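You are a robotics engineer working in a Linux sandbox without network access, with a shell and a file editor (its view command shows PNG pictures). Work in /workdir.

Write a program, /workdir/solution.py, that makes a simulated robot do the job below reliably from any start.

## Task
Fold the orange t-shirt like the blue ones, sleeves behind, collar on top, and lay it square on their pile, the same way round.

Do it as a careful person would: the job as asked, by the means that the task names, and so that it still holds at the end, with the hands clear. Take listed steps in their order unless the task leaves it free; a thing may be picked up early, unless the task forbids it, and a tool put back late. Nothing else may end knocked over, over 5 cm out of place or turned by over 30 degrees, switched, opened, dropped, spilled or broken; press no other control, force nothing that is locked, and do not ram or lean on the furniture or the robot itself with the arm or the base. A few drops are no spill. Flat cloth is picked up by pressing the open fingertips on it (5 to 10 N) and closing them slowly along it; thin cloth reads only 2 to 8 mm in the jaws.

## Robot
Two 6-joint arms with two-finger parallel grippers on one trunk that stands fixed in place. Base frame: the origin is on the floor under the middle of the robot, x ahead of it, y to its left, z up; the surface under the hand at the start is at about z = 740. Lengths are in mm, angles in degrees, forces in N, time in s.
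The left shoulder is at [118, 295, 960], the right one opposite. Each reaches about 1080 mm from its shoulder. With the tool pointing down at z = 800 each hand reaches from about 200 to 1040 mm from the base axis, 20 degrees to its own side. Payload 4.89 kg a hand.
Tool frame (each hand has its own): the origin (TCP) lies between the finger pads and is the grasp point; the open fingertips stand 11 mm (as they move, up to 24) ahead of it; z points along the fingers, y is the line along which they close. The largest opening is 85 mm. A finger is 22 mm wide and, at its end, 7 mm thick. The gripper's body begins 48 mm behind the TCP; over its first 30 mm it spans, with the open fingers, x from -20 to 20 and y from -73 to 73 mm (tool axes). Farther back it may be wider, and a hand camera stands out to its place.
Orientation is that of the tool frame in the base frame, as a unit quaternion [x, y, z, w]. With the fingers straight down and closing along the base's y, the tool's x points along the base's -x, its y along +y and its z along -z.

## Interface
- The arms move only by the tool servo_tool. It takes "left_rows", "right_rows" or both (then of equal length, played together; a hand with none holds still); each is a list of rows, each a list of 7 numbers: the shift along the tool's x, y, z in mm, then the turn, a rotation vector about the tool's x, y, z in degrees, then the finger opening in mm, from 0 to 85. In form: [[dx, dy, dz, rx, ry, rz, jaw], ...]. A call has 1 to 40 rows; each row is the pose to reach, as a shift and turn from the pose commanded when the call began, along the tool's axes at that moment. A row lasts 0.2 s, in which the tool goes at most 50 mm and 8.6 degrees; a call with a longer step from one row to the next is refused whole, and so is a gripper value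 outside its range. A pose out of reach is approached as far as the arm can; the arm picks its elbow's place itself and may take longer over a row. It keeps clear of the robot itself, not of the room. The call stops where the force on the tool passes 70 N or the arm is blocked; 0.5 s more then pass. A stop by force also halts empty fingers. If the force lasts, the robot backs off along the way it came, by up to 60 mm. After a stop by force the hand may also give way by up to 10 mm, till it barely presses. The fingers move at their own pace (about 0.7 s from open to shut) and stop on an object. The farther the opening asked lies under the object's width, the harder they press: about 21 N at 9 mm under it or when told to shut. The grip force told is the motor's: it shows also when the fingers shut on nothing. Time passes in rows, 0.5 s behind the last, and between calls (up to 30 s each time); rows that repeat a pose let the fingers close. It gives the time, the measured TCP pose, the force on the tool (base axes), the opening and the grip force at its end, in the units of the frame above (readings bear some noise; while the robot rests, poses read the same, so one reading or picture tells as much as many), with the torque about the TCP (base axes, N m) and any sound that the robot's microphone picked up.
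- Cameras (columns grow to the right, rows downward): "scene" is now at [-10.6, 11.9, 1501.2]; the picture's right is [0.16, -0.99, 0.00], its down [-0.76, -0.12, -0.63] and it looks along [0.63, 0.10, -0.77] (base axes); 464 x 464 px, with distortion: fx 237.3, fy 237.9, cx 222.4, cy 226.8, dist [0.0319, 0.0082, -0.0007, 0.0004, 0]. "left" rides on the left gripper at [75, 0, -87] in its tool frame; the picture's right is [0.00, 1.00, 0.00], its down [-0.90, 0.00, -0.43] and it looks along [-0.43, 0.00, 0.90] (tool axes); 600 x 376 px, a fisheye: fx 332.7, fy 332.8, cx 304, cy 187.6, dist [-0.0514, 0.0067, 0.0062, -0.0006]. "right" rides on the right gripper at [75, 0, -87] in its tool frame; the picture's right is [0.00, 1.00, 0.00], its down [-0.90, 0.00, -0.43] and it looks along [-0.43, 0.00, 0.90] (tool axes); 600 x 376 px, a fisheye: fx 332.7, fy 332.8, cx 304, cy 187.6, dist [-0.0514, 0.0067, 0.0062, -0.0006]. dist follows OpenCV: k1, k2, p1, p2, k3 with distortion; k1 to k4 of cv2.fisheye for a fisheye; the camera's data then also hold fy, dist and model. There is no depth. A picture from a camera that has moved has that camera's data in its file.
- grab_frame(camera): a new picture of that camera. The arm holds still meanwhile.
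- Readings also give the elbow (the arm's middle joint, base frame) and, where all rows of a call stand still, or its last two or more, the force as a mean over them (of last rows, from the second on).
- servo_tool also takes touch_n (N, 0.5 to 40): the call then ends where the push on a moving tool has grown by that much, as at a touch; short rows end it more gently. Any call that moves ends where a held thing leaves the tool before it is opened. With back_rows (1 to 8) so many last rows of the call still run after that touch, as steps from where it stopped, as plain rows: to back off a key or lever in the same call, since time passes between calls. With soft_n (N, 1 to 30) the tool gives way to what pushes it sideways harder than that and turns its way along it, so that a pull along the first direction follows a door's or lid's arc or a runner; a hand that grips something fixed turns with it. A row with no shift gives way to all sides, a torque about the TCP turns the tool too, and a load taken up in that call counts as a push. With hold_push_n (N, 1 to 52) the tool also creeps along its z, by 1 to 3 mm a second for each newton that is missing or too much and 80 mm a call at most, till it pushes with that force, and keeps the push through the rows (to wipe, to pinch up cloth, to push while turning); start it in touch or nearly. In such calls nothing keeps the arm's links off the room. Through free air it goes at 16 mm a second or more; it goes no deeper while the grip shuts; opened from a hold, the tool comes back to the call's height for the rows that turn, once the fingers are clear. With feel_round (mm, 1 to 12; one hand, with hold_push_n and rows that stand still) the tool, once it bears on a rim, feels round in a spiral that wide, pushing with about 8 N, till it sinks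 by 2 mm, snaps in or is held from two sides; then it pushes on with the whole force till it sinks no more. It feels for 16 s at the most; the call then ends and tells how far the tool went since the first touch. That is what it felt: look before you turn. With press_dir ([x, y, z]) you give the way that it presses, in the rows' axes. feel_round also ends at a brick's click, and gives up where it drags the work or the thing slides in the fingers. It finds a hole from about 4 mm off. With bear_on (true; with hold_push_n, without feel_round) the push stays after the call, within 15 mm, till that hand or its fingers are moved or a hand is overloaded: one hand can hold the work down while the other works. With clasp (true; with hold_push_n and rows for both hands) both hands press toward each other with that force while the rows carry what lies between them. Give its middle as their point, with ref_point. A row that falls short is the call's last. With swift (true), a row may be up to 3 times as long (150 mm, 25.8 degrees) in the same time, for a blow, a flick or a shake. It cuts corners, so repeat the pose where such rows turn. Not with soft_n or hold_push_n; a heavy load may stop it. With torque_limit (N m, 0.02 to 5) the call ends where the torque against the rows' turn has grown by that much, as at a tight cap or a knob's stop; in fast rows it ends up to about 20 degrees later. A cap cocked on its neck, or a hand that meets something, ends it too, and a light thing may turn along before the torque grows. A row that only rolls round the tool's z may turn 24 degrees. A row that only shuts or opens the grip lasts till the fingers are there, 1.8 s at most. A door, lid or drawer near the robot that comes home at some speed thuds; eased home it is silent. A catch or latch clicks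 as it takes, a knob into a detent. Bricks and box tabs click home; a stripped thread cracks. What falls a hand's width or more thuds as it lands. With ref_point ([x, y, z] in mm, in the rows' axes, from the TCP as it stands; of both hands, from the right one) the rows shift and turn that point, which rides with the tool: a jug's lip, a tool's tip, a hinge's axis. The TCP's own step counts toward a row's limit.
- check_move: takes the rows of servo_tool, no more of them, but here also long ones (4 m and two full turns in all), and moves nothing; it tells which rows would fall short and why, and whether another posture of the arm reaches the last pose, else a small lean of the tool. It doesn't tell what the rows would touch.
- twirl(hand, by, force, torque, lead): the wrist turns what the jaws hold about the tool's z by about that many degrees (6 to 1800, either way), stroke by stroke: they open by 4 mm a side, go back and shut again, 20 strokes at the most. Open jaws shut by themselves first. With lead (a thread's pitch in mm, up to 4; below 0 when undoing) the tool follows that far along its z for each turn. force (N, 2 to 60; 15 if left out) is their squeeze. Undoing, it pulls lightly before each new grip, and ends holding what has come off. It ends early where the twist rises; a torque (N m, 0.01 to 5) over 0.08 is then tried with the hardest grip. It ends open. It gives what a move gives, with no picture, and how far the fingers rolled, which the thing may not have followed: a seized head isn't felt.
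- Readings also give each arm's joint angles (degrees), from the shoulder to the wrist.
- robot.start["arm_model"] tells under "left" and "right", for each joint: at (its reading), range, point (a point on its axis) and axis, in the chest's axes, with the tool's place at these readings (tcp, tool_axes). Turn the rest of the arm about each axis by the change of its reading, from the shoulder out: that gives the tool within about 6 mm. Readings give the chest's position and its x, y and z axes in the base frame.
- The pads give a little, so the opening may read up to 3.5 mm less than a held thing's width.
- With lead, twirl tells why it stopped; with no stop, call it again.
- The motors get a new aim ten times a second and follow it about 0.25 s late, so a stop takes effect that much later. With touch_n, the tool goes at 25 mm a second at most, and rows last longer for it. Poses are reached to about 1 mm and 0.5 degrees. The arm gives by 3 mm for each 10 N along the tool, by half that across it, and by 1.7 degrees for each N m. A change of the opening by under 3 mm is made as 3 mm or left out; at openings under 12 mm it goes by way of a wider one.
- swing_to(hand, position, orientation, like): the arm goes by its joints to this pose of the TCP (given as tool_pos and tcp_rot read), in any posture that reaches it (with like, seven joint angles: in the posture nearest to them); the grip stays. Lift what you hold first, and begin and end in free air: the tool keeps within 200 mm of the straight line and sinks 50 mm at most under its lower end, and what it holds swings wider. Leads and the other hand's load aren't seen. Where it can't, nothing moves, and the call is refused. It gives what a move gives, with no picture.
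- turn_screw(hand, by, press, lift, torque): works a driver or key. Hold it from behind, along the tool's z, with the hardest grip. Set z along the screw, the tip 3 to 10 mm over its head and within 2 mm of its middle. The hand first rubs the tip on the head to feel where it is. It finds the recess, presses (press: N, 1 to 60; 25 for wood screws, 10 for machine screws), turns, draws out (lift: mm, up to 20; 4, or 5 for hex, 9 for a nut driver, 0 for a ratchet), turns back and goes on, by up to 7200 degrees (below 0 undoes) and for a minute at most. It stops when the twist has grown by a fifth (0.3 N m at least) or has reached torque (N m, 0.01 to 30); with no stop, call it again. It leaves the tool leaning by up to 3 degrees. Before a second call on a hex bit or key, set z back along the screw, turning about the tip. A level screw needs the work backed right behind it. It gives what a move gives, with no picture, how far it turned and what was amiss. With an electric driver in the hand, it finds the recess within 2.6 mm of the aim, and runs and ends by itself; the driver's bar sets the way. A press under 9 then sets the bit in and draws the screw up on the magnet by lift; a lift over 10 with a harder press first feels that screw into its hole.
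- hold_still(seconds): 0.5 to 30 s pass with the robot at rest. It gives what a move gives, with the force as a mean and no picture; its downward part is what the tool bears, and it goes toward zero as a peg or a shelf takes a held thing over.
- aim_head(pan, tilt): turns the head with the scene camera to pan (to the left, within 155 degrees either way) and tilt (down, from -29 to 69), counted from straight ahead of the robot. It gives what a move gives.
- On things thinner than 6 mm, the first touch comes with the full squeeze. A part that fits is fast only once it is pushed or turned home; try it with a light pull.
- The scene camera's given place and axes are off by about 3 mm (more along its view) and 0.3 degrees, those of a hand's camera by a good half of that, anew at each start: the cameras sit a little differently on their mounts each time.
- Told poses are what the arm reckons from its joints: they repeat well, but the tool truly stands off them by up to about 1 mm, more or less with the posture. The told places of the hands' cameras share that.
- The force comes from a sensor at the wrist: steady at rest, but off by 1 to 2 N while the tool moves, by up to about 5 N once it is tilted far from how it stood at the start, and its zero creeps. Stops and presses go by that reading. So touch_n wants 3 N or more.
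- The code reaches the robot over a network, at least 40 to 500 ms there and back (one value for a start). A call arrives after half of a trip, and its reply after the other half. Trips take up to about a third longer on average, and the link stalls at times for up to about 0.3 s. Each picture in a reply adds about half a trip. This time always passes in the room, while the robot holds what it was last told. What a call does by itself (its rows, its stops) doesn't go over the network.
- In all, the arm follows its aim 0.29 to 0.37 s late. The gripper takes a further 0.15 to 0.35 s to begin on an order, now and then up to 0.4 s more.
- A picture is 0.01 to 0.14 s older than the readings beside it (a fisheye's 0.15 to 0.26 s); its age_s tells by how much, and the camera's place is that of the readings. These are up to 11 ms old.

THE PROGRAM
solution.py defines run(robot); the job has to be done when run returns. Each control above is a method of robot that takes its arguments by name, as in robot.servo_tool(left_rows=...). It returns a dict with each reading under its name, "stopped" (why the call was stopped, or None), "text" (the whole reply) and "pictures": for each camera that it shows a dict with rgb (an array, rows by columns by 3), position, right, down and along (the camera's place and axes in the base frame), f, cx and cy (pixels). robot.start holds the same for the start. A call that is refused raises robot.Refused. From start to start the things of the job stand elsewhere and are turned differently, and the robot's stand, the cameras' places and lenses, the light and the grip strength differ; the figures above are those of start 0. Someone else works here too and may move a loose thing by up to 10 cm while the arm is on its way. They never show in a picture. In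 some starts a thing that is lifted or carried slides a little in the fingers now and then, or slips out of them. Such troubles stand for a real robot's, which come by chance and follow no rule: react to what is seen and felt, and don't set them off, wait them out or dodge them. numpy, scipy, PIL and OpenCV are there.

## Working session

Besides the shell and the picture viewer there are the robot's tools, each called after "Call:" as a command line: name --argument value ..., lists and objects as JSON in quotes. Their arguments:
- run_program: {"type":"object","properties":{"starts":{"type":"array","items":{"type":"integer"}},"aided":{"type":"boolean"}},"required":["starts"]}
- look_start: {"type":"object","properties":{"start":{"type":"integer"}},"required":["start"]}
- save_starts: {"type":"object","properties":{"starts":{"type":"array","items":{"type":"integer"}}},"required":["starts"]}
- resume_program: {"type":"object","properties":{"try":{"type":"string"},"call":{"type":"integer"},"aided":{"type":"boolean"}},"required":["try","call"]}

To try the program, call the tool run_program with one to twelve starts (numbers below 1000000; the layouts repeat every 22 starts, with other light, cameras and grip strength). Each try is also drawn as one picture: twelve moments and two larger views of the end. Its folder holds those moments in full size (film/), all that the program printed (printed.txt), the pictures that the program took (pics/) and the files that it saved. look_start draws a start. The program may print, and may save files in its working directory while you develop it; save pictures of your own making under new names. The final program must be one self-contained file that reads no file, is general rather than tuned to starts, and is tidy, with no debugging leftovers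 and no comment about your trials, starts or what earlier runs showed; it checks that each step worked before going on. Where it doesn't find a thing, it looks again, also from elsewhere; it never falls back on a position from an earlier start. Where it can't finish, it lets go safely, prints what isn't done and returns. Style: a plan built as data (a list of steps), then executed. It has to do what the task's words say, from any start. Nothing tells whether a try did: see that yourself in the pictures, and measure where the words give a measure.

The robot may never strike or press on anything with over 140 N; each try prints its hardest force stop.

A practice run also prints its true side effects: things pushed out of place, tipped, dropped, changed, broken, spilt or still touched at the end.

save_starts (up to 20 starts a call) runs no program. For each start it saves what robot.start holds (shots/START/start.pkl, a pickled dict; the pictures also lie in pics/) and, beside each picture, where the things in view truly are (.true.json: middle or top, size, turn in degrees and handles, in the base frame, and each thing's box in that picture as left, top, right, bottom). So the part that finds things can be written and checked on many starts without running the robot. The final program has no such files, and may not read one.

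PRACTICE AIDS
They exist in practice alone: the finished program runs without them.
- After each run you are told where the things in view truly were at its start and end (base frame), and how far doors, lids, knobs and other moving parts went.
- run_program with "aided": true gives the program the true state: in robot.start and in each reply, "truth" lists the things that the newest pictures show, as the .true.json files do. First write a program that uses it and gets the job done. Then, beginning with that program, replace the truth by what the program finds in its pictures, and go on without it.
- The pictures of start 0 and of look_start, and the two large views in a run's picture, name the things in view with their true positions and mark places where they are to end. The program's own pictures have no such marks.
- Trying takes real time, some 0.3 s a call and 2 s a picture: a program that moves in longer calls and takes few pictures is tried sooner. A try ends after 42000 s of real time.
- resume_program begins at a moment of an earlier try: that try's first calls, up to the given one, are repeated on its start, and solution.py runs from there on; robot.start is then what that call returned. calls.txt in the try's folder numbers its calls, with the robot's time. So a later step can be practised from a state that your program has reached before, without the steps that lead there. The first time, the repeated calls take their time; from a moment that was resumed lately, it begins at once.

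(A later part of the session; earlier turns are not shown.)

```bash
cd /workdir && cat dev/b_see.py; ls runs | tail -15; ls runs/011*s12* | head -80; cat dev/sheet.py dev/zoom.py dev/lib.py
```

```text
# ---------------------------------------------------------------- seeing
# Pictures are redrawn as maps: views from straight above onto a level plane.

CELL = 2.0
MAP_ORIGIN = np.array([1500.0, 1100.0])
MAP_SHAPE = (750, 1100)


def to_place(cells):
    """Base-frame x, y of map cells given as (column, row)."""
    return MAP_ORIGIN - CELL * np.asarray(cells, float)[..., ::-1]


def to_cell(places):
    return ((MAP_ORIGIN - np.asarray(places, float)[..., :2]) / CELL)[..., ::-1]


MAP_PLACES = to_place(np.stack(np.meshgrid(np.arange(MAP_SHAPE[1]), np.arange(MAP_SHAPE[0])), -1)).astype(np.float32)


def value_at(image, places):
    cells = to_cell(places)
    return ndimage.map_coordinates(image.astype(np.float32, copy=False), np.stack([np.atleast_1d(cells[..., 1]), np.atleast_1d(cells[..., 0])]), order=1, mode="nearest")


def project(picture, points):
    """Pixels of base-frame points; points behind the camera fall outside the picture."""
    d = np.asarray(points) - np.asarray(picture["position"], np.float32)
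    x, y, z = (d @ np.asarray(picture[axis], np.float32) for axis in ("right", "down", "along"))
    k = [float(c) for c in picture.get("dist", [])] + [0.0] * 5
    if picture.get("model") == "fisheye":
        r = np.hypot(x, y) + 1e-6
        t = np.arctan2(r, z)
        t2 = t * t
        scale = t * (1 + t2 * (k[0] + t2 * (k[1] + t2 * (k[2] + t2 * k[3])))) / r
        u, v = x * scale, y * scale
    else:
        a, b = np.clip(x / np.maximum(z, 1), -3, 3), np.clip(y / np.maximum(z, 1), -3, 3)
        r2 = a * a + b * b
        scale = 1 + r2 * (k[0] + r2 * (k[1] + r2 * k[4]))
        u = a * scale + 2 * k[2] * a * b + k[3] * (r2 + 2 * a * a)
        v = b * scale + k[2] * (r2 + 2 * b * b) + 2 * k[3] * a * b
    pixels = np.stack([picture["cx"] + picture["f"] * u, picture["cy"] + picture.get("fy", picture["f"]) * v], -1)
    return np.where((z > 1)[..., None], pixels, -100).astype(np.float32)


def blobs(mask, least):
    """The connected parts of a mask of at least that many square mm, the largest first."""
    _, labels, stats, _ = cv2.connectedComponentsWithStats(mask.astype(np.uint8))
    order = 1 + np.argsort(-stats[1:, cv2.CC_STAT_AREA])
    return [labels == i for i in order if stats[i, cv2.CC_STAT_AREA] * CELL**2 >= least]


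def disc(radius):
    n = int(round(radius / CELL))
    return cv2.getStructuringElement(cv2.MORPH_ELLIPSE, (2 * n + 1, 2 * n + 1))


def outline(mask):
    """The border of a mask, anticlockwise, as places 2 mm apart."""
    contours, _ = cv2.findContours(mask.astype(np.uint8), cv2.RETR_EXTERNAL, cv2.CHAIN_APPROX_NONE)
    ring = ndimage.gaussian_filter1d(to_place(max(contours, key=cv2.contourArea)[:, 0]), 1.5, axis=0, mode="wrap")
    return resample(np.vstack([ring, ring[:1]]), 2.0)


def resample(line, step):
    run = np.r_[0, np.cumsum(np.linalg.norm(np.diff(line, axis=0), axis=1))]
    at = np.arange(0, run[-1], step)
    return np.column_stack([np.interp(at, run, column) for column in np.transpose(line)])


class Frame:
    """A place on the table with a direction, and the size of a rectangle about it."""

    def __init__(self, origin, ahead, size=(0.0, 0.0)):
        self.origin, self.ahead, self.size = np.array(origin, float), unit(ahead), np.array(size, float)
        self.left = left_of(self.ahead)
        self.axes = np.array([self.ahead, self.left])

    def local(self, places):
        return (np.asarray(places)[..., :2] - self.origin) @ self.axes.T

    def place(self, local):
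        return self.origin + np.asarray(local, float) @ self.axes

    def depth(self, places):
        """How far places lie inside the rectangle."""
        return np.min(self.size / 2 - abs(self.local(places)), axis=-1)

    def corners(self):
        return self.place(self.size / 2 * [(1, 1), (1, -1), (-1, -1), (-1, 1)])

    def between(self, low, high):
        return Frame(self.place(np.add(low, high) / 2), self.ahead, np.subtract(high, low))


class View:
    """One picture as a map at the height z; `balls` are the parts of the robot that may hide it."""

    def __init__(self, picture, z, balls=None):
        self.picture = picture
        points = np.dstack([MAP_PLACES, np.full(MAP_SHAPE, z, np.float32)])
        pixels = project(picture, points)
        rgb = np.ascontiguousarray(picture["rgb"]).astype(np.float32)
        plain = (np.ptp(rgb, axis=2) < 0.4 * rgb.max(2)) & (rgb.max(2) > 90) & (rgb.max(2) < 250)
        if plain.sum() > 500:
            rgb /= np.median(rgb[plain] / rgb[plain].mean(1, keepdims=True), 0)
        self.rgb = cv2.remap(rgb, pixels, None, cv2.INTER_LINEAR, borderMode=cv2.BORDER_REPLICATE)
        self.seen = cv2.remap(np.ones(rgb.shape[:2], np.uint8), pixels, None, cv2.INTER_NEAREST) > 0
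        if balls is not None:
            self.seen &= ~self.hidden(points[2::5, 2::5] - picture["position"], balls[0] - picture["position"], balls[1])
        r, g, b = cv2.split(cv2.GaussianBlur(self.rgb, (0, 0), 0.7))
        self.grey = (r + g + b) / 3
        self.warmth = (r - b) / (r + b + 20)
        self.orange = self.seen & (self.warmth > 0.29) & (r > 1.2 * g)
        self.blue = self.seen & (self.warmth < -0.16) & (b > 1.2 * g)

    @staticmethod
    def hidden(rays, centres, radii):
        away = np.linalg.norm(centres, axis=1)
        clear = away > radii + 25
        rays = rays / np.linalg.norm(rays, axis=2, keepdims=True)
        hit = (rays @ centres[clear].T > np.sqrt(away[clear] ** 2 - radii[clear] ** 2)).any(2)
        return cv2.resize(hit.astype(np.uint8), MAP_SHAPE[::-1], interpolation=cv2.INTER_NEAREST) > 0


def grown(mask, radius):
    return cv2.dilate(mask.astype(np.uint8), disc(radius)) > 0


def solid(mask, radius):
    """A mask with its gaps and holes filled."""
    return ndimage.binary_fill_holes(cv2.morphologyEx(mask.astype(np.uint8), cv2.MORPH_CLOSE, disc(radius)))


def garment(view, colour):
    """The patch of that colour which is most like a garment on a plain table, or None."""
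    best, found = 0.0, None
    for patch in blobs(cv2.morphologyEx(colour.astype(np.uint8), cv2.MORPH_OPEN, disc(6)), 12000)[:12]:
        ring = grown(patch, 50) & ~grown(patch, 20) & view.seen
        score = np.mean(abs(view.warmth[ring]) < 0.1) * np.median(abs(view.warmth[patch])) if ring.any() else 0.0
        if score > max(best, 0.15):
            best, found = score, solid(patch, 20)
    return found


def find_table(view, garments):
    """The table's rectangle: on each side of the garments, the first long edge that is sharper than a shadow's."""
    usable = (~grown(~view.seen, 12) & ~grown(garments, 30)).astype(np.float32)
    shade = cv2.GaussianBlur(np.log(view.grey + 10), (0, 0), 2.0)
    slope = -np.dstack(np.gradient(shade)) * usable[..., None]
    middle = MAP_PLACES[garments].mean(0)
    near = (np.linalg.norm(MAP_PLACES - middle, axis=2) < 650) & (np.linalg.norm(slope, axis=2) > 0.006)
    places, slopes = MAP_PLACES[near] - middle, np.clip(slope[near], -0.05, 0.05)

    def sharpness(angle):
        return np.sum(np.bincount(((places @ direction(angle) + 700) / 6).astype(int), slopes @ direction(angle)) ** 2)

    frame = Frame(middle, direction(max(np.arange(-60, 60.1, 0.5), key=sharpness)))

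    def edge(way, low, high):
        steps = np.arange(np.max((MAP_PLACES[garments] - middle) @ way), 1300.0, CELL)
        grid = middle + steps[:, None, None] * way + np.arange(low, high, 10.0)[:, None] * left_of(way)
        known = value_at(usable, grid) > 0.9
        change = abs(np.ma.median(np.ma.array(value_at(slope @ way, grid), mask=~known), axis=1).filled(0))
        change[known.sum(1) < 12] = 0
        hits = np.nonzero(change > max(0.01, 0.2 * change.max()))[0]
        if len(hits) == 0:
            return steps[np.nonzero(known.sum(1) >= 12)[0].max(initial=0)]
        return steps[hits[0] + np.argmax(change[hits[0]:hits[0] + 8])]

    far, close = edge(frame.ahead, -500, 500), edge(-frame.ahead, -500, 500)
    left, right = edge(frame.left, 30 - far, close - 30), edge(-frame.left, 30 - close, far - 30)
    return frame.between((-close, -right), (far, left))


def fit_rectangle(border):
    """The rectangle along whose sides most of an outline runs."""
    centre, size, angle = cv2.minAreaRect(border.astype(np.float32))

    def frame(v):
        return Frame(v[:2], direction(v[2]), v[3:])

    guess = np.r_[centre, angle, np.array(size) - 10]
    return frame(optimize.least_squares(lambda v: frame(v).depth(border), guess, loss="soft_l1", f_scale=2.0).x)


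def ink(view, mask):
    """Where the white print shows on a garment."""
    inner = ~grown(~mask, 14) & view.seen
    pale = cv2.GaussianBlur(view.rgb.min(2) / (view.rgb.max(2) + 10), (0, 0), 1.0)
    return inner & (pale > np.median(pale[inner]) + 0.15) & (view.grey > np.median(view.grey[inner])) if inner.any() else inner


def extent(frame, border):
    local = frame.local(border)
    return frame.between(*np.percentile(local, (3, 97), axis=0))


def box_of(border, ahead):
    """The rectangle of an outline, pointing the most nearly along `ahead`."""
    box = fit_rectangle(border)
    return extent(Frame(box.origin, max((box.ahead, box.left, -box.ahead, -box.left), key=lambda way: way @ ahead)), border)


def folded_frame(view, mask):
    """The rectangle of a folded shirt, pointing to its collar: away from the print, which lies by the fold."""
    border, printed = outline(mask), ink(view, mask)
    if printed.sum() * CELL**2 < 300:
        return None
    return box_of(border, border.mean(0) - MAP_PLACES[printed].mean(0))


def follow_pile(pile, views):
    """The pile's rectangle, moved onto as much of its outline as the views show past the hanging shirt."""
    blues = [solid(v.blue, 14) for v in views]
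    bare = np.any([v.seen & ~blue & ~grown(v.warmth > 0.2, 10) for v, blue in zip(views, blues)], 0)
    patches = blobs(np.any(blues, 0) & ~bare & (pile.depth(MAP_PLACES) > -170), 3000)
    rim = MAP_PLACES[np.any(patches, 0) & grown(bare, 2)] if patches else []
    if len(rim) < 100:
        return pile

    def frame(v):
        return Frame(pile.origin + v[:2], direction(heading(pile.ahead) + v[2] / 2), pile.size)

    fits = [optimize.least_squares(lambda v: np.r_[frame(v).depth(rim), 0.2 * v], (x, y, 0.0), loss="soft_l1", f_scale=3.0)
            for x, y in product((0.0, 70.0, -70.0), repeat=2)]
    return frame(min(fits, key=lambda fit: fit.cost).x)


def height_of(places, pictures, heights):
    """The height at which two pictures agree best about these places."""
    def likeness(z):
        points = np.column_stack([places, np.full(len(places), z)])
        a, b = (ndimage.map_coordinates(grey, project(p, points).T[::-1], order=1) for p, grey in zip(pictures, greys))
        return np.nan_to_num(np.corrcoef(a, b)[0, 1])

    greys = [cv2.GaussianBlur(np.mean(p["rgb"], axis=2), (0, 0), 1.2) for p in pictures]
    return max(heights, key=likeness)


010_start29
010_start38
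010_start7
011_start0
011_start1
011_start12
011_start18
011_start19
011_start2
011_start21
011_start29
011_start3
011_start38
011_start5
011_start8
import sys,glob,cv2,numpy as np
# usage: sheet.py cols size files...
cols,size=int(sys.argv[1]),int(sys.argv[2]); ims=[]
for f in sys.argv[3:]:
    im=cv2.imread(f)
    if im is None: continue
    s=size/max(im.shape[:2]); im=cv2.resize(im,None,fx=s,fy=s,interpolation=cv2.INTER_AREA if s<1 else cv2.INTER_CUBIC)
    t=np.zeros((size,size,3),np.uint8); t[:im.shape[0],:im.shape[1]]=im[:size,:size]
    cv2.putText(t,f.replace('runs/','').replace('start','s').replace('pics/','').replace('.png','')[-32:],(3,size-5),0,0.42,(0,255,255),1); ims.append(t)
while len(ims)%cols: ims.append(np.zeros((size,size,3),np.uint8))
cv2.imwrite('/workdir/pics/a.png',np.vstack([np.hstack(ims[i:i+cols]) for i in range(0,len(ims),cols)]))
import sys,pickle,glob
# zoom.py cols size span z file[:x,y] ...  -> top views from raw pictures; 'raw' z shows the picture itself
exec(''.join(open(f'/workdir/dev/{n}.py').read() for n in ('a_base','b_see','c_shirt')))
cols,size,span=int(sys.argv[1]),int(sys.argv[2]),float(sys.argv[3]); ims=[]
for a in sys.argv[4:]:
    run,n,z=a.split(':'); p,t=pickle.load(open(f'/workdir/runs/{run.replace("s","_start")}/f{int(n):03d}.pkl','rb'))
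    if z=='raw':
        im=p['rgb']; h,w=im.shape[:2]; im=cv2.resize(im,(size,size*h//w)); im=np.vstack([im,np.zeros((size-len(im),size,3),'u1')])
    else:
        v=View(p,float(z)); m=garment(v,v.orange); q=MAP_PLACES[m if m is not None else v.orange]; c=(q.min(0)+q.max(0))/2
        g=c+np.stack(np.meshgrid(*[np.linspace(span/2,-span/2,size)]*2,indexing='ij'),-1)
        im=cv2.remap(p['rgb'],project(p,np.dstack([g,np.full((size,size),float(z))])),None,cv2.INTER_CUBIC)
        px=lambda q:((c-np.array(q)[...,:2])/span*size+size/2)[...,::-1].round().astype('i4')
        for x in t or []:
            if 'neck' in x:
                for k in x['own_corners']+[x['neck']]: cv2.circle(im,tuple(map(int,px(k))),2,(0,255,0),-1)
            elif x['centre'][2]>760: cv2.polylines(im,[px(Frame(x['centre'][:2],direction(x['yaw']),x['size'][:2]).corners())],True,(0,255,0),1)
    im=im[:,:,::-1].copy(); cv2.putText(im,a,(3,size-5),0,.45,(0,0,255)); ims.append(im)
while len(ims)%cols: ims.append(ims[0]*0)
cv2.imwrite('/workdir/pics/a.png',np.vstack([np.hstack(ims[i:i+cols]) for i in range(0,len(ims),cols)]))
import sys,pickle,glob,re,json,time
exec(''.join(open(f'/workdir/dev/{n}.py').read() for n in ('a_base','b_see','c_shirt','d_move','e_work','f_jobs')))
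np.set_printoptions(linewidth=250,suppress=True)
def load(run,n): return pickle.load(open(f'/workdir/runs/{run.replace("s","_start")}/f{int(n):03d}.pkl','rb'))
def sight(run,ns,z):
    vs=[View(load(run,n)[0],z) for n in ns]
    ms=[garment(v,v.orange) for v in vs]
    m=blobs(np.any([v.orange&m for v,m in zip(vs,ms)],0)&np.all([v.orange|~v.seen for v in vs],0),1000)[0]; m=ndimage.binary_fill_holes(m)
    return Sight(m,outline(m),vs)
def edges(F,b,at,axis=0):
    q=F.local(b); out=[]
    for a in at:
        w=q[abs(q[:,axis]-a)<3,1-axis]; out.append((int(w.max()),int(w.min())) if len(w) else None)
    return outls: cannot access 'runs/011*s12*': No such file or directory
```

```bash
cd /workdir && for n in 2 12 18 21 38 3 0; do echo "== $n"; grep -v '^#\|truth\|unmoved\|  bed' runs/011_start$n/log.txt | cut -c1-190 | tail -n +2; done; ls runs/011_start*/s*_end.png; python3 dev/sheet.py 4 380 runs/011_start*/s*_end.png
```

```text
== 2
   table [ 898. -102.] [ 752. 1456.] pile [ 792. -468.] 23.4 [232. 213.] 775.0
   spread [897.  -4.] 0
   gap 495 2.3
   shoulder 4.6 0.0 [ 1.  4. 20.  3.]
   shoulder 4.6 0.0 [ 1.  4. 20.  3.]
   flat [ 7. 15.  1.  9.] [2. 1. 2. 3. 1. 2. 1. 1.]
   cost 3.6 [('l', [70.0, 0.0, 0.0], [90.0, -35.0, 0.0]), ('r', [70.0, 0.0, 0.0], [90.0, -35.0, 0.0])]
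   side [[101, 103, 102, 102, 101, 102, 99], [-189, -257, -231, -174, -173, -172, -172]]
   cost 4.3 [('l', [-91.0, -0.0, -0.0], [-91.0, 35.0, -0.0]), ('r', [89.0, -0.0, -0.0], [89.0, 35.0, -0.0])]
   side [[101, 102, 102, 101, 100, 101, 98], [-99, -102, -101, -103, -104, -99, -98]]
   cost 13.8 [('l', [1.0, -0.0, -0.0], [1.0, 0.0, -25.0]), ('r', [1.0, 15.0, 0.0], [1.0, 33.0, -23.0])]
   packet [241. 218.] 1.3
   cost 104.4 [('r', [2.0, -0.0, -0.0], [113.0, 9.0, 4.0], [113.0, 32.0, 14.0])]
   follow [ 3. -1.] 4.1
   END size [ 13. -20.] ends [[-3.0, -9.0], [-18.0, 11.0]] turn 1.7 out 13 fill 0.9
== 12
   table [ 654. -140.] [ 740. 1448.] pile [ 602. -416.] -9.9 [232. 212.] 767.0
   spread [794. -11.] 0
   gap 492 2.5
   shoulder 2.7 0.0 [2. 1. 6. 9.]
   shoulder 2.7 0.0 [2. 1. 6. 9.]
   flat [14. 40. 11. 22.] [2. 0. 1. 5. 8. 2. 6. 4.]
   SETBACK the shirt does not lie flat
   shoulder 5.1 0.0 [14. 14. 40. 17.]
   shoulder 5.1 0.0 [ 3.  3. 17. 15.]
   flat [51. 86. 28. 60.] [1. 3. 2. 4. 1. 1. 2. 2.]
   SETBACK the shirt does not lie flat
   shoulder 8.3 0.0 [24. 51. 86. 42.]
   SETBACK the shoulders do not lie open
   spread [794. -11.] 0
   gap 545 1.0
   shoulder 2.0 0.0 [1. 0. 2. 7.]
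   shoulder 2.0 0.0 [1. 0. 2. 7.]
   flat [6. 6. 5. 2.] [2. 2. 1. 7. 2. 7. 4. 7.]
   cost 6.5 [('l', [-0.0, -0.0, 0.0], [-0.0, -0.0, -50.0]), ('r', [-0.0, -0.0, 0.0], [-0.0, 10.0, -44.0])]
   side [[94, 94, 94, 94, 92, 87, 83], [-171, -266, -222, -172, -170, -168, -163]]
   cost 5.8 [('l', [-0.0, 0.0, -0.0], [-0.0, 11.0, 44.0]), ('r', [-0.0, 0.0, -0.0], [-0.0, 0.0, 50.0])]
   side [[95, 94, 92, 91, 91, 90, 88], [-92, -94, -92, -93, -91, -90, -86]]
   cost 3.9 [('l', [-90.0, -0.0, -0.0], [-90.0, 25.0, -0.0]), ('r', [90.0, -0.0, -0.0], [90.0, 25.0, -0.0])]
   packet [238. 190.] 0.3
   cost 27.0 [('l', [-90.0, -0.0, -15.0], [-100.0, 23.0, -35.0], [-100.0, 32.0, -21.0]), ('r', [90.0, -0.0, -0.0], [80.0, 5.0, -1.0], [80.0, 17.0, -3.0])]
   follow [0. 6.] 1.5
   END size [15. -7.] ends [[9.0, -3.0], [-5.0, 1.0]] turn -1.6 out 8 fill 0.96
== 18
   table [956.  58.] [ 732. 1440.] pile [ 829. -299.] 25.3 [230. 212.] 775.0
   spread [965. 146.] 0
   gap 489 2.4
   SETBACK the collar does not lie open yet
   spread [965. 146.] 0
   gap 545 0.9
   shoulder 2.0 0.0 [1. 0. 1. 0.]
   shoulder 2.0 0.0 [1. 0. 1. 0.]
   flat [ 9. 15.  1. 13.] [2. 4. 0. 0. 1. 0. 0. 0.]
   cost 6.3 [('l', [69.0, 0.0, 0.0], [90.0, -35.0, 0.0]), ('r', [69.0, 0.0, 0.0], [90.0, -35.0, 0.0])]
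   side [[98, 100, 99, 97, 96, 94, 89], [-171, -258, -220, -175, -174, -169, -167]]
   cost 19.6 [('l', [-70.0, 5.0, -14.0], [-70.0, 35.0, -0.0]), ('r', [90.0, -0.0, -0.0], [90.0, 35.0, -0.0])]
   side [[93, 94, 93, 92, 91, 89, 86], [-94, -96, -93, -90, -89, -91, -89]]
   cost 27.9 [('l', [1.0, -0.0, -0.0], [1.0, 0.0, -25.0]), ('r', [1.0, 30.0, 0.0], [1.0, 42.0, 5.0])]
   packet [240. 200.] 0.4
   cost 23.5 [('l', [1.0, -15.0, -0.0], [115.0, 35.0, -23.0], [115.0, 38.0, 1.0]), ('r', [1.0, 15.0, 0.0], [115.0, 13.0, 5.0], [115.0, 32.0, 15.0])]
   follow [1. 0.] 1.8
   END size [ 6. 14.] ends [[-8.0, -7.0], [-14.0, -21.0]] turn -0.1 out 7 fill 0.93
== 21
   table [755. -40.] [ 754. 1456.] pile [ 621. -296.] -16.0 [229. 210.] 775.0
   spread [813. 117.] 0
   gap 489 2.9
   SETBACK the collar does not lie open yet
   spread [813. 117.] 0
   gap 515 1.0
   shoulder 3.8 0.0 [5. 3. 3. 2.]
   shoulder 3.8 0.0 [5. 3. 3. 2.]
   flat [ 7. 10.  2.  7.] [4. 3. 3. 2. 6. 2. 1. 1.]
   cost 3.6 [('l', [-91.0, 0.0, 0.0], [-91.0, -35.0, 0.0]), ('r', [89.0, 0.0, 0.0], [89.0, -35.0, 0.0])]
   side [[97, 93, 93, 89, 85, 82, 78], [-188, -255, -217, -169, -169, -169, -170]]
   cost 4.4 [('l', [-91.0, -0.0, -0.0], [-91.0, 35.0, -1.0]), ('r', [89.0, -0.0, -0.0], [89.0, 35.0, -1.0])]
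   side [[102, 98, 97, 94, 90, 87, 86], [-101, -102, -99, -97, -91, -87, -82]]
   cost 25.6 [('l', [-1.0, -0.0, 0.0], [-1.0, -0.0, -25.0]), ('r', [-1.0, 30.0, -1.0], [-1.0, 34.0, -6.0])]
   packet [235. 203.] 1.5
   cost 21.2 [('l', [0.0, -15.0, -0.0], [74.0, 7.0, -37.0], [74.0, 25.0, -38.0]), ('r', [0.0, 15.0, 0.0], [74.0, 10.0, -3.0], [74.0, 34.0, -10.0])]
   follow [-2.  6.] 0.3
   END size [14.  1.] ends [[9.0, -15.0], [-5.0, -18.0]] turn -1.7 out 9 fill 0.96
== 38
   table [715.  16.] [ 758. 1460.] pile [ 616. -306.] 11.3 [230. 211.] 773.0
   spread [816. 100.] 0
   gap 484 1.7
   shoulder 2.0 0.0 [1. 1. 5. 7.]
   shoulder 2.0 0.0 [1. 1. 5. 7.]
   flat [5. 6. 4. 3.] [1. 1. 6. 2. 4. 4. 1. 0.]
   cost 4.1 [('l', [-73.0, -0.0, 0.0], [-73.0, -33.0, -11.0]), ('r', [107.0, -0.0, 0.0], [107.0, -33.0, -11.0])]
   side [[92, 94, 95, 95, 93, 91, 91], [-178, -231, -220, -171, -171, -169, -168]]
   cost 5.1 [('l', [-73.0, 0.0, -0.0], [-73.0, 33.0, 11.0]), ('r', [107.0, 0.0, -0.0], [107.0, 33.0, 11.0])]
   side [[98, 100, 100, 100, 97, 93, 91], [-102, -100, -99, -96, -97, -94, -93]]
   cost 13.0 [('l', [18.0, -0.0, -0.0], [18.0, -7.0, -27.0]), ('r', [18.0, 14.0, 5.0], [18.0, 18.0, -7.0])]
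   packet [234. 210.] -0.5
   cost 103.2 [('r', [17.0, -0.0, -0.0], [101.0, 10.0, 2.0], [101.0, 34.0, 7.0])]
   follow [16.  5.] 4.4
   follow [-0. -1.] -0.1
   END size [ 24. -27.] ends [[22.0, -14.0], [-2.0, 6.0]] turn -6.0 out 11 fill 0.87
   SETBACK the shirt has not kept its shape
   cost 102.6 [('r', [100.0, -0.0, 0.0], [106.0, 10.0, 3.0], [106.0, 34.0, 10.0])]
   follow [-5. -1.] -1.9
   END size [22.  2.] ends [[1.0, -6.0], [-21.0, -8.0]] turn -0.6 out 11 fill 0.85
== 3
   table [851. -58.] [ 758. 1452.] pile [ 770. -367.] 28.0 [240. 222.] 751.0
   spread [847.  87.] 0
   gap 493 2.6
   shoulder 3.4 0.0 [ 2.  3. 10. 14.]
   shoulder 3.4 0.0 [ 2.  3. 10. 14.]
   flat [14. 12.  9.  1.] [ 6.  4.  5. 10.  1.  1.  1.  1.]
   cost 3.8 [('l', [-101.0, 0.0, 0.0], [-90.0, -35.0, 0.0]), ('r', [79.0, 0.0, 0.0], [90.0, -35.0, 0.0])]
   side [[96, 103, 102, 102, 101, 97, 96], [-183, -259, -219, -173, -171, -171, -166]]
   cost 4.3 [('l', [-90.0, -0.0, -0.0], [-90.0, 35.0, -0.0]), ('r', [90.0, -0.0, -0.0], [90.0, 35.0, -0.0])]
   side [[99, 106, 104, 102, 101, 97, 96], [-102, -103, -104, -104, -101, -98, -94]]
   cost 14.1 [('l', [0.0, -0.0, -0.0], [0.0, -15.0, -25.0]), ('r', [0.0, 15.0, 0.0], [0.0, 11.0, -8.0])]
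   packet [232. 216.] 0.9
   cost 18.4 [('l', [1.0, -15.0, -0.0], [118.0, 49.0, -7.0], [115.0, 49.0, -7.0]), ('r', [1.0, 15.0, 0.0], [118.0, 35.0, 19.0], [118.0, 35.0, 19.0])]
   follow [ 22. -17.] 3.1
   follow [-7. -2.] -0.6
   SETBACK a move stopped short: a hand fell short of its pose
== 0
   table [712. 114.] [ 751. 1463.] pile [ 573. -216.] 22.8 [230. 213.] 768.0
   spread [755. 218.] -11
   gap 486 2.2
   shoulder 2.9 0.0 [ 3.  2.  9. 11.]
   shoulder 2.9 0.0 [ 3.  2.  9. 11.]
   flat [8. 8. 9. 2.] [ 2.  1.  2.  7. 11.  9. 11.  8.]
   cost 9.5 [('l', [-11.0, -0.0, 0.0], [-11.0, -7.0, -34.0]), ('r', [-11.0, -0.0, 0.0], [-11.0, 17.0, -20.0])]
   side [[96, 100, 98, 97, 96, 96, 96], [-183, -234, -216, -171, -170, -169, -164]]
   cost 41.9 [('l', [-12.0, 0.0, -0.0], [-12.0, 7.0, 34.0]), ('r', [8.0, 42.0, 6.0], [8.0, 20.0, 50.0])]
   SETBACK a move stopped short: stopped in row 16 (right hand): the arm was blocked (forearm on something outside); the commanded pose is now the measured one
runs/011_start12/s009_end.png
runs/011_start18/s007_end.png
runs/011_start2/s006_end.png
runs/011_start21/s007_end.png
runs/011_start38/s006_end.png
runs/011_start38/s007_end.png
```

View /workdir/pics/a.png

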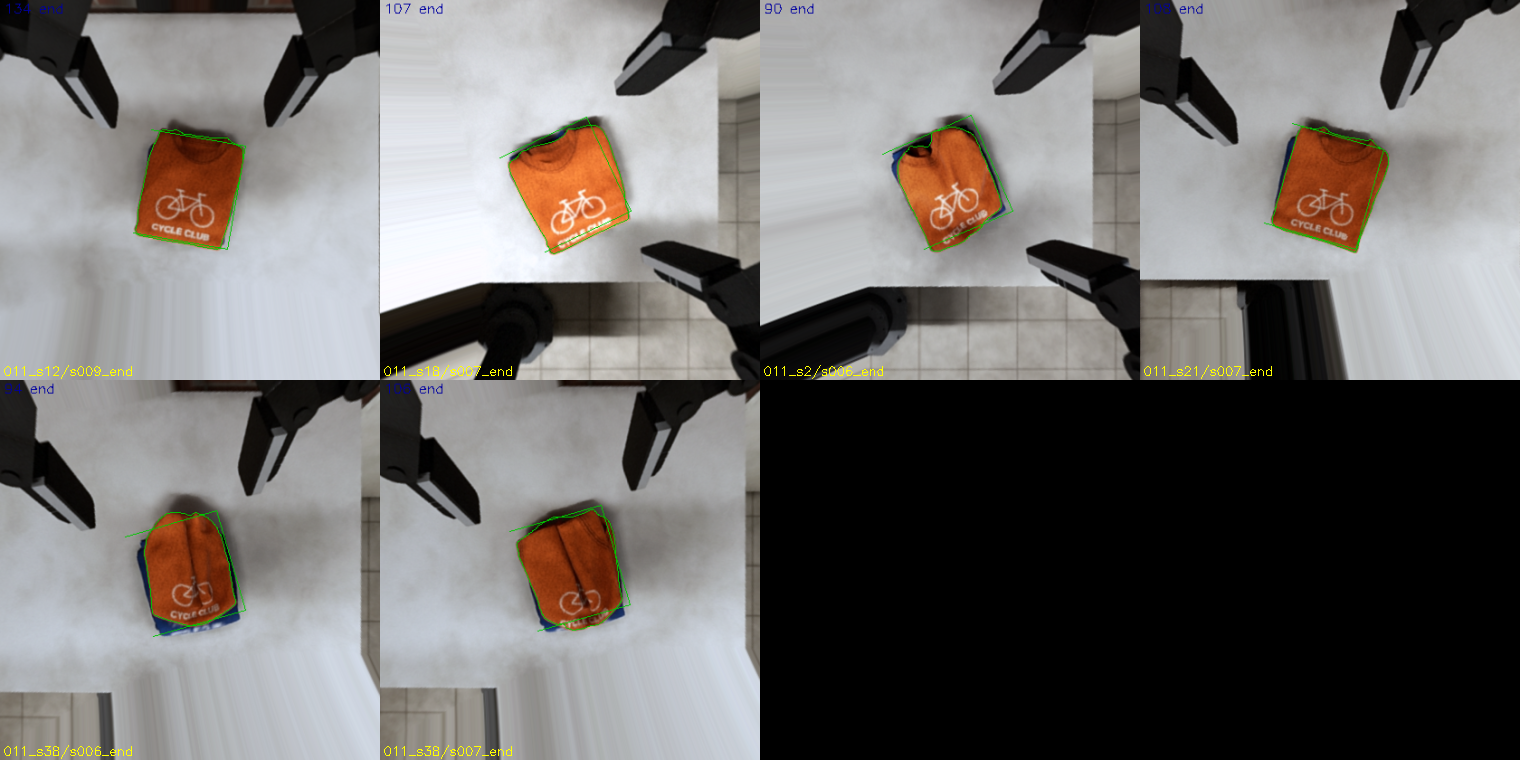

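```bash
cd /workdir && for n in 12 18 21 2; do tail -n 4 runs/011_start$n/log.txt | cut -c1-220; done; python3 dev/zoom.py 4 400 340 011s12:134:795 011s18:107:795 011s21:$(ls runs/011_start21/f*.pkl | tail -1 | sed 's/.*f0*//;s/.pkl//'):795 011s2:90:795; ls runs/011_start12 | tr '\n' ' '
```

```text
#133 3058s t=263.5 n=7 l[364,339,1164] F[0.0,0.1,-0.3] w85.1 r[648,-418,1130] F[-1.3,0.0,-0.4] w84.7 
#134 pic right
     truth [[686, -393, 792], [679, -471, 786], [649, -366, 817], [602, -459, 798]] [716.0, -439.0, 780.0] 0.26 822.0
   END size [15. -7.] ends [[9.0, -3.0], [-5.0, 1.0]] turn -1.6 out 8 fill 0.96
#106 2924s t=247.5 n=10 l[359,340,1164] F[0.0,0.1,0.1] w85.0 r[836,-345,1132] F[-0.4,0.4,-0.5] w84.6 
#107 pic right
     truth [[886, -235, 808], [951, -333, 786], [858, -285, 807], [850, -335, 793]] [916.0, -260.0, 789.0] 0.27 818.0
   END size [ 6. 14.] ends [[-8.0, -7.0], [-14.0, -21.0]] turn -0.1 out 7 fill 0.93
#107 2770s t=232.8 n=6 l[360,340,1163] F[-0.3,-0.6,0.7] w85.0 r[666,-285,1132] F[0.1,-0.5,0.1] w85.0 
#108 pic right
     truth [[716, -308, 792], [694, -359, 788], [660, -275, 798], [623, -342, 794]] [729.0, -342.0, 779.0] 0.28 815.0
   END size [14.  1.] ends [[9.0, -15.0], [-5.0, -18.0]] turn -1.7 out 9 fill 0.96
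#89 2703s t=238.9 n=9 l[360,340,1164] F[0.0,0.1,-0.2] w85.1 r[800,-513,1132] F[1.0,-0.9,0.0] w84.7 
#90 pic right
     truth [[847, -393, 794], [890, -501, 783], [767, -467, 798], [795, -487, 789]] [858.0, -434.0, 784.0] 0.23 833.0
   END size [ 13. -20.] ends [[-3.0, -9.0], [-18.0, 11.0]] turn 1.7 out 13 fill 0.9
calls.txt f003.pkl f005.pkl f007.pkl f009.pkl f010.pkl f012.pkl f018.pkl f020.pkl f030.pkl f031.pkl f033.pkl f034.pkl f042.pkl f043.pkl f045.pkl f046.pkl f054.pkl f055.pkl f057.pkl f058.pkl f060.pkl f061.pkl f072.pkl f073.pkl f075.pkl f076.pkl f084.pkl f085.pkl f087.pkl f088.pkl f095.pkl f096.pkl f098.pkl f099.pkl f106.pkl f107.pkl f109.pkl f110.pkl f117.pkl f118.pkl f120.pkl f122.pkl f123.pkl f127.pkl f128.pkl f129.pkl f134.pkl film film.png log.txt pics printed.txt s001_open.png s002_flat.png s003_flat.png s004_open.png s005_flat.png s006_side.png s007_side.png s008_half.png s009_end.png solution.py 
```

View /workdir/pics/a.png

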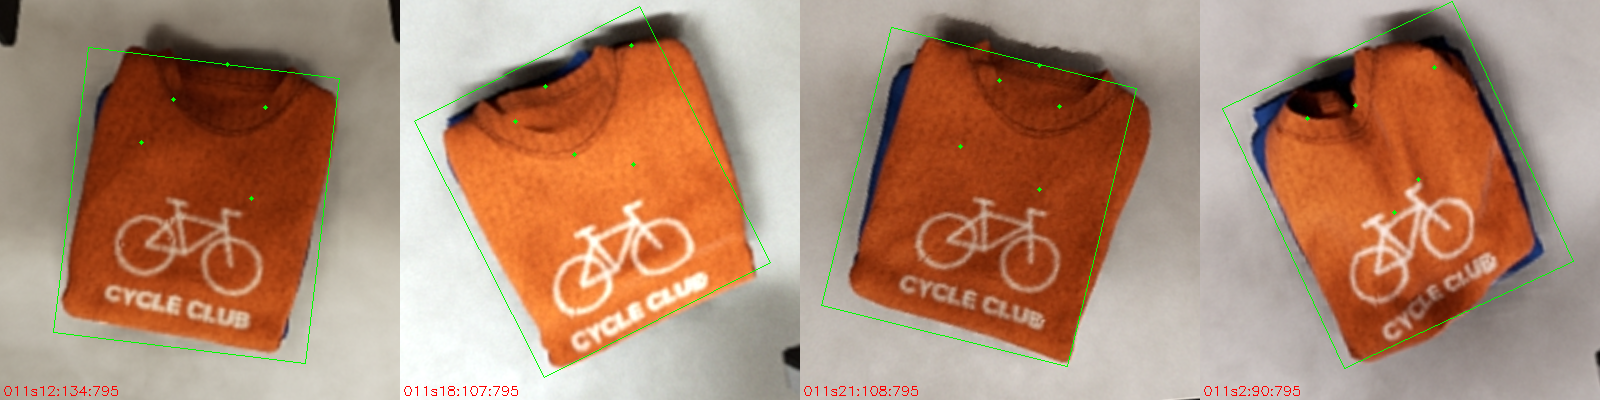

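```bash
cd /workdir && for n in 1 8 19 5 29; do echo "== $n"; grep -v '^#\|truth\|unmoved\|  shoulder' runs/011_start$n/log.txt | cut -c1-150 | tail -n +3; done;  for n in 12 0 2 3 18 21 38; do echo "== $n";grep '  bed' runs/011_start$n/log.txt; done; python3 dev/sheet.py 5 330 runs/011_start{1,8,19,12,0,2,3,18,21,38}/s*_flat.png
```

```text
== 1
   spread [796. -24.] 0
   gap 454 1.7
   SETBACK the collar does not lie open yet
   spread [796. -24.] 0
   gap 495 1.6
   SETBACK the collar does not lie open yet
   spread [796. -24.] 0
   gap 545 0.6
   bed [302.  -4.] 180 19.0 64.8 False
   flat [75. 50. 54. 28.] [ 6.  1.  2.  0. 10.  2.  3.  1.]
   SETBACK the shirt does not lie flat
   bed [302.  -4.] 180 22.4 68.1 False
   bed [561. 195.] 90 17.9 68.1 False
   flat [60. 38. 39. 20.] [1. 2. 3. 4. 3. 2. 2. 2.]
   SETBACK the shirt does not lie flat
   SETBACK the shoulders do not lie open
== 8
   spread [800. -27.] 0
   gap 495 2.5
   bed [505. 192.] 90 13.4 95.0 False
   bed [550. 168.] 80 14.2 95.0 False
   bed [550. 228.] 80 22.2 95.0 False
   bed [446. 216.] 110 12.7 95.0 False
   flat [16. 34.  9. 12.] [1. 1. 1. 5. 2. 3. 2. 2.]
   SETBACK the shirt does not lie flat
   bed [505. 192.] 90 12.3 93.9 False
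   bed [550. 168.] 80 12.8 93.9 False
   bed [550. 228.] 80 9.1 93.9 False
   bed [446. 216.] 110 12.2 93.9 False
   flat [36. 68. 17. 42.] [1. 5. 1. 3. 1. 2. 2. 3.]
   SETBACK the shirt does not lie flat
   SETBACK the shoulders do not lie open
== 19
   spread [815. 118.] 0
   gap 432 2.2
   bed [396.  58.] 180 18.8 93.7 False
   bed [655. 397.] 90 26.1 76.7 False
   flat [17. 41.  7. 17.] [1. 0. 4. 4. 2. 1. 1. 2.]
   SETBACK the shirt does not lie flat
   bed [396.  58.] 180 22.4 97.3 False
   bed [655. 397.] 90 29.7 80.3 False
   bed [415. 123.] 170 23.1 80.3 False
   flat [71. 84. 33. 42.] [1. 2. 5. 1. 2. 5. 2. 0.]
   SETBACK the shirt does not lie flat
   SETBACK the shoulders do not lie open
   spread [815. 118.] 0
   gap 530 1.0
   bed [396.  58.] 180 17.6 92.5 False
   bed [655. 397.] 90 24.9 75.5 False
   flat [ 6. 35.  0. 18.] [3. 5. 3. 1. 1. 2. 2. 2.]
   SETBACK the shirt does not lie flat
   bed [396.  58.] 180 21.1 96.0 False
   bed [655. 397.] 90 25.5 76.1 False
   flat [13. 49.  6. 26.] [4. 8. 2. 3. 1. 3. 2. 3.]
   SETBACK the shirt does not lie flat
   SETBACK the shoulders do not lie open
== 5
   spread [802.  26.] 0
   gap 480 1.9
   SETBACK the collar does not lie open yet
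   spread [802.  26.] 0
   gap 515 1.8
   SETBACK the collar does not lie open yet
   spread [802.  26.] 0
   gap 545 1.2
   SETBACK the collar does not lie open yet
   spread [802.  26.] 0
   gap 530 1.0
   SETBACK the collar does not lie open yet
== 29
   spread [815.  94.] 0
   SETBACK a move stopped short: stopped in row 6 (right hand): the held thing left the tool; the commanded pose is now the measured one
   SETBACK a move stopped short: stopped in row 2 (left hand): the held thing left the tool; the commanded pose is now the measured one
   spread [815.  94.] 0
   gap 515 2.1
   SETBACK the collar does not lie open yet
   spread [815.  94.] 0
   gap 488 2.6
   SETBACK the collar does not lie open yet
== 12
   bed [300.   9.] 180 19.5 62.4 False
   bed [300.   9.] 180 22.5 65.3 False
   bed [300.   9.] 180 19.6 62.4 False
== 0
   bed [353. 149.] 180 17.5 104.8 False
   bed [911.  79.] -11 inf 104.8 False
   bed [886. 125.] 0 inf 104.8 False
   bed [387. 194.] 170 22.7 96.9 False
== 2
   bed [ 871. -147.] -70 inf inf False
   bed [ 827. -179.] -80 inf inf False
   bed [827. 351.] 80 26.3 179.6 False
   bed [ 827. -119.] -80 inf 179.6 False
   bed [871. -87.] -70 inf 179.6 False
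   bed [871. 320.] 70 25.9 177.3 False
   bed [827. 411.] 80 19.8 177.3 False
   bed [ 871. -287.] -70 36.3 177.3 False
   bed [871. 380.] 70 26.0 177.3 False
   bed [797. 455.] 90 21.2 177.3 False
   bed [827. -59.] -80 inf 177.3 False
== 3
   bed [ 821. -137.] -70 inf inf False
   bed [ 777. -168.] -80 inf inf False
   bed [ 821. -197.] -70 inf inf False
   bed [777. 362.] 80 19.8 86.1 False
== 18
   bed [895. 441.] 80 49.3 159.9 False
   bed [895. -50.] -80 inf 159.9 False
   bed [939. 409.] 70 36.6 144.2 False
   bed [939. -18.] -70 inf 144.2 False
   bed [865. -94.] -90 inf 144.2 False
   bed [939. -78.] -70 inf 144.2 False
   bed [865. 485.] 90 inf 144.2 False
   bed [ 910. -130.] -80 inf 144.2 False
== 21
   bed [653. 396.] 90 17.9 72.1 False
   bed [413. 122.] 170 19.5 72.1 False
== 38
   bed [352.  60.] 180 18.5 188.0 False
   bed [611. 379.] 90 10.5 141.9 False
   bed [371. 125.] 170 18.3 141.9 False
   bed [ 611. -159.] -90 inf 141.9 False
   bed [552. 364.] 110 11.1 141.6 False
   bed [ 641. -115.] -80 inf 141.6 False
   bed [367. 189.] 160 14.7 141.6 False
   bed [552. 424.] 110 11.1 141.6 False
```

View /workdir/pics/a.png

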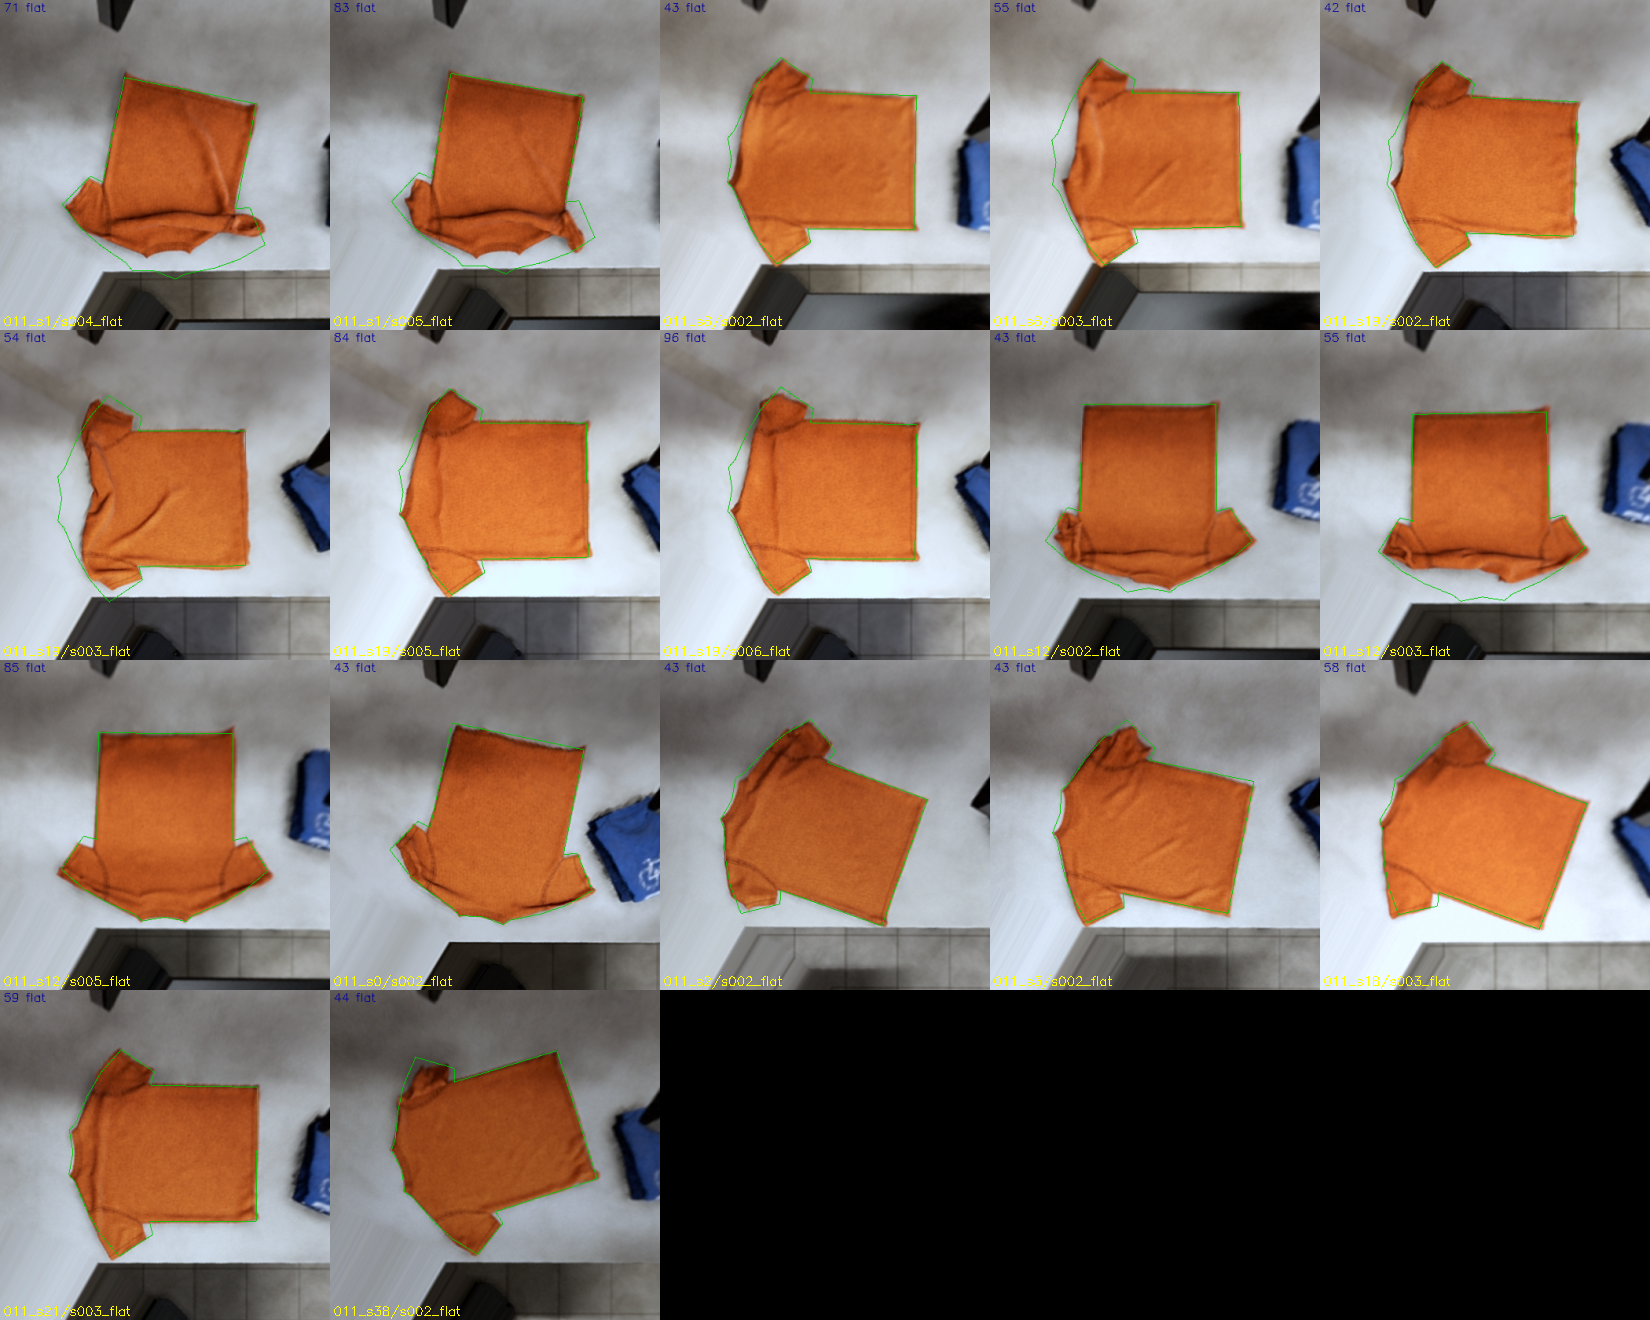

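```bash
cd /workdir && cat dev/v7.txt; for d in runs/010_*; do echo $d $(grep -i 'face\|  bed\|flat' $d/log.txt | cut -c1-100 | head -4); done; ls runs/010_*/s*flat*.png | wc -l; python3 dev/sheet.py 5 330 runs/010_*/s*flat*.png; grep -n "def lay_track" -A14 old/f_jobs.py; grep -n "def shoulder_jobs" -A16 old/f_jobs.py
```

```text
{s: dict(zip("at skew wide half over arch span bite tilt drag lean".split(), v)) for s, v in {
0:(150,24,0,"hem",0,.8,84,30,0,12,50), 22:(165,24,0,"hem",0,.8,84,22,0,12,50), 38:(180,24,0,"hem",0,.8,84,30,15,12,50), 19:(195,24,0,"top",4,.8,84,30,0,12,50),
7:(150,12,4,"hem",0,.6,90,26,15,0,50), 29:(165,12,4,"top",4,.5,84,22,15,0,50), 12:(180,12,4,"hem",0,.9,76,38,0,0,30), 21:(195,12,8,"top",4,.8,90,26,0,0,30),
11:(165,0,4,"hem",0,.6,84,26,30,25,50), 1:(180,0,8,"hem",0,.8,90,18,0,12,30), 15:(150,-20,0,"hem",0,.8,84,26,0,-10,50), 16:(170,-20,4,"top",4,.6,84,30,0,25,50)}.items()}
runs/010_start0
runs/010_start1
runs/010_start11 bed [408. 417.] 110 16.4 116.9 False bed [749. 93.] 0 inf 116.9 False bed [215. 114.] 170 19.4 89.4 False
runs/010_start12 bed [543. 282.] 100 12.0 49.8 False
runs/010_start15 bed [585. 287.] 101 13.0 75.2 False bed [350. -11.] -180 25.0 75.2 False
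runs/010_start16 bed [598. 355.] 100 11.4 71.9 False bed [361. 60.] 180 21.8 71.9 False
runs/010_start19
runs/010_start21
runs/010_start22
runs/010_start29
runs/010_start38
runs/010_start7 bed [847. 49.] 0 inf inf False bed [546. 404.] 100 7.7 75.9 False
0
19:def lay_track(end, way, depth, drag, turn, surface=TABLE_Z, lean=0.0, jaw=34.0, clear=50.0):
20-    """Lays down cloth that hangs `depth` deep: it touches with its lower end and is drawn out along `way`."""
21-    def at(hanging, behind, opening=0.0):
22-        return pose(end - (min(hanging, depth) + behind) * way, surface + 10 + hanging, turn, -lean * way * (1 - 0.8 * min(hanging / depth, 1)), opening)
23-
24-    return [at(depth + clear, drag), at(depth, drag), at(depth / 2, 0.5 * drag), at(30, 0.15 * drag), at(0, 0, jaw)]
25-
26-
27-def fold_track(pinch, on_line, way, land, arch, lean=35.0):
28-    """Takes an edge over a fold line, in an arch that is too low to lift the rest."""
29-    to_line = (on_line - pinch.place) @ way
30-    flap = to_line - pinch.jaw / 2
31-    shift = (to_line + np.sqrt(max(flap**2 - land**2, 0)) + 3) * way
32-    track = [pose(pinch.place + shift * (1 - np.cos(np.pi * s)) / 2, TABLE_Z + land * s**0.5 + max(arch * flap, 22) * np.sin(np.pi * s), 0, -lean * s * way)
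33-             for s in np.linspace(0, 1, 9)[1:]]
41:def shoulder_jobs(shirt, border, bed, face_up):
42-    """Takes the shirt by its shoulders and lays it face down in the frame `bed`."""
43-    pinches, tracks, flip = [], [], -1 if face_up else 1
44-    turn = wrap(heading(bed.ahead) - heading(flip * shirt.ahead))
45-    for side in (1, -1):
46-        hold = top_edge(side * V["at"])
47-        pinch = edge_pinch(nearest(border, shirt.place(hold)), unit(-shirt.ahead - 0.45 * side * shirt.left))
48-        end = bed.place((hold + (-18, V["wide"] * side)) * (1, flip))
49-        pinches.append(pinch)
50-        tracks.append([pose(pinch.place, TABLE_Z + 60)] + lay_track(end, bed.ahead, hold[0] - HEM[0] - 5, LAY_DRAG, turn - side * V["skew"]))
51-    return paired(pinches, tracks, 0)
52-
53-
54-def side_jobs(shirt, border, side, half_width):
55-    """Folds one side in, by the corner of the hem and the tip of the sleeve."""
56-    outward = side * shirt.left
57-    corner = shirt.local(outermost(border, outward - shirt.ahead))ls: cannot access 'runs/010_*/s*flat*.png': No such file or directory
[ WARN:0@0.007] global loadsave.cpp:275 findDecoder imread_('runs/010_*/s*flat*.png'): can't open/read file: check file path/integrity
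Traceback (most recent call last):
  File "/workdir/dev/sheet.py", line 11, in <module>
    cv2.imwrite('/workdir/pics/a.png',np.vstack([np.hstack(ims[i:i+cols]) for i in range(0,len(ims),cols)]))
                                      ~~~~~~~~~^^^^^^^^^^^^^^^^^^^^^^^^^^^^^^^^^^^^^^^^^^^^^^^^^^^^^^^^^^^^
ValueError: need at least one array to concatenate
```

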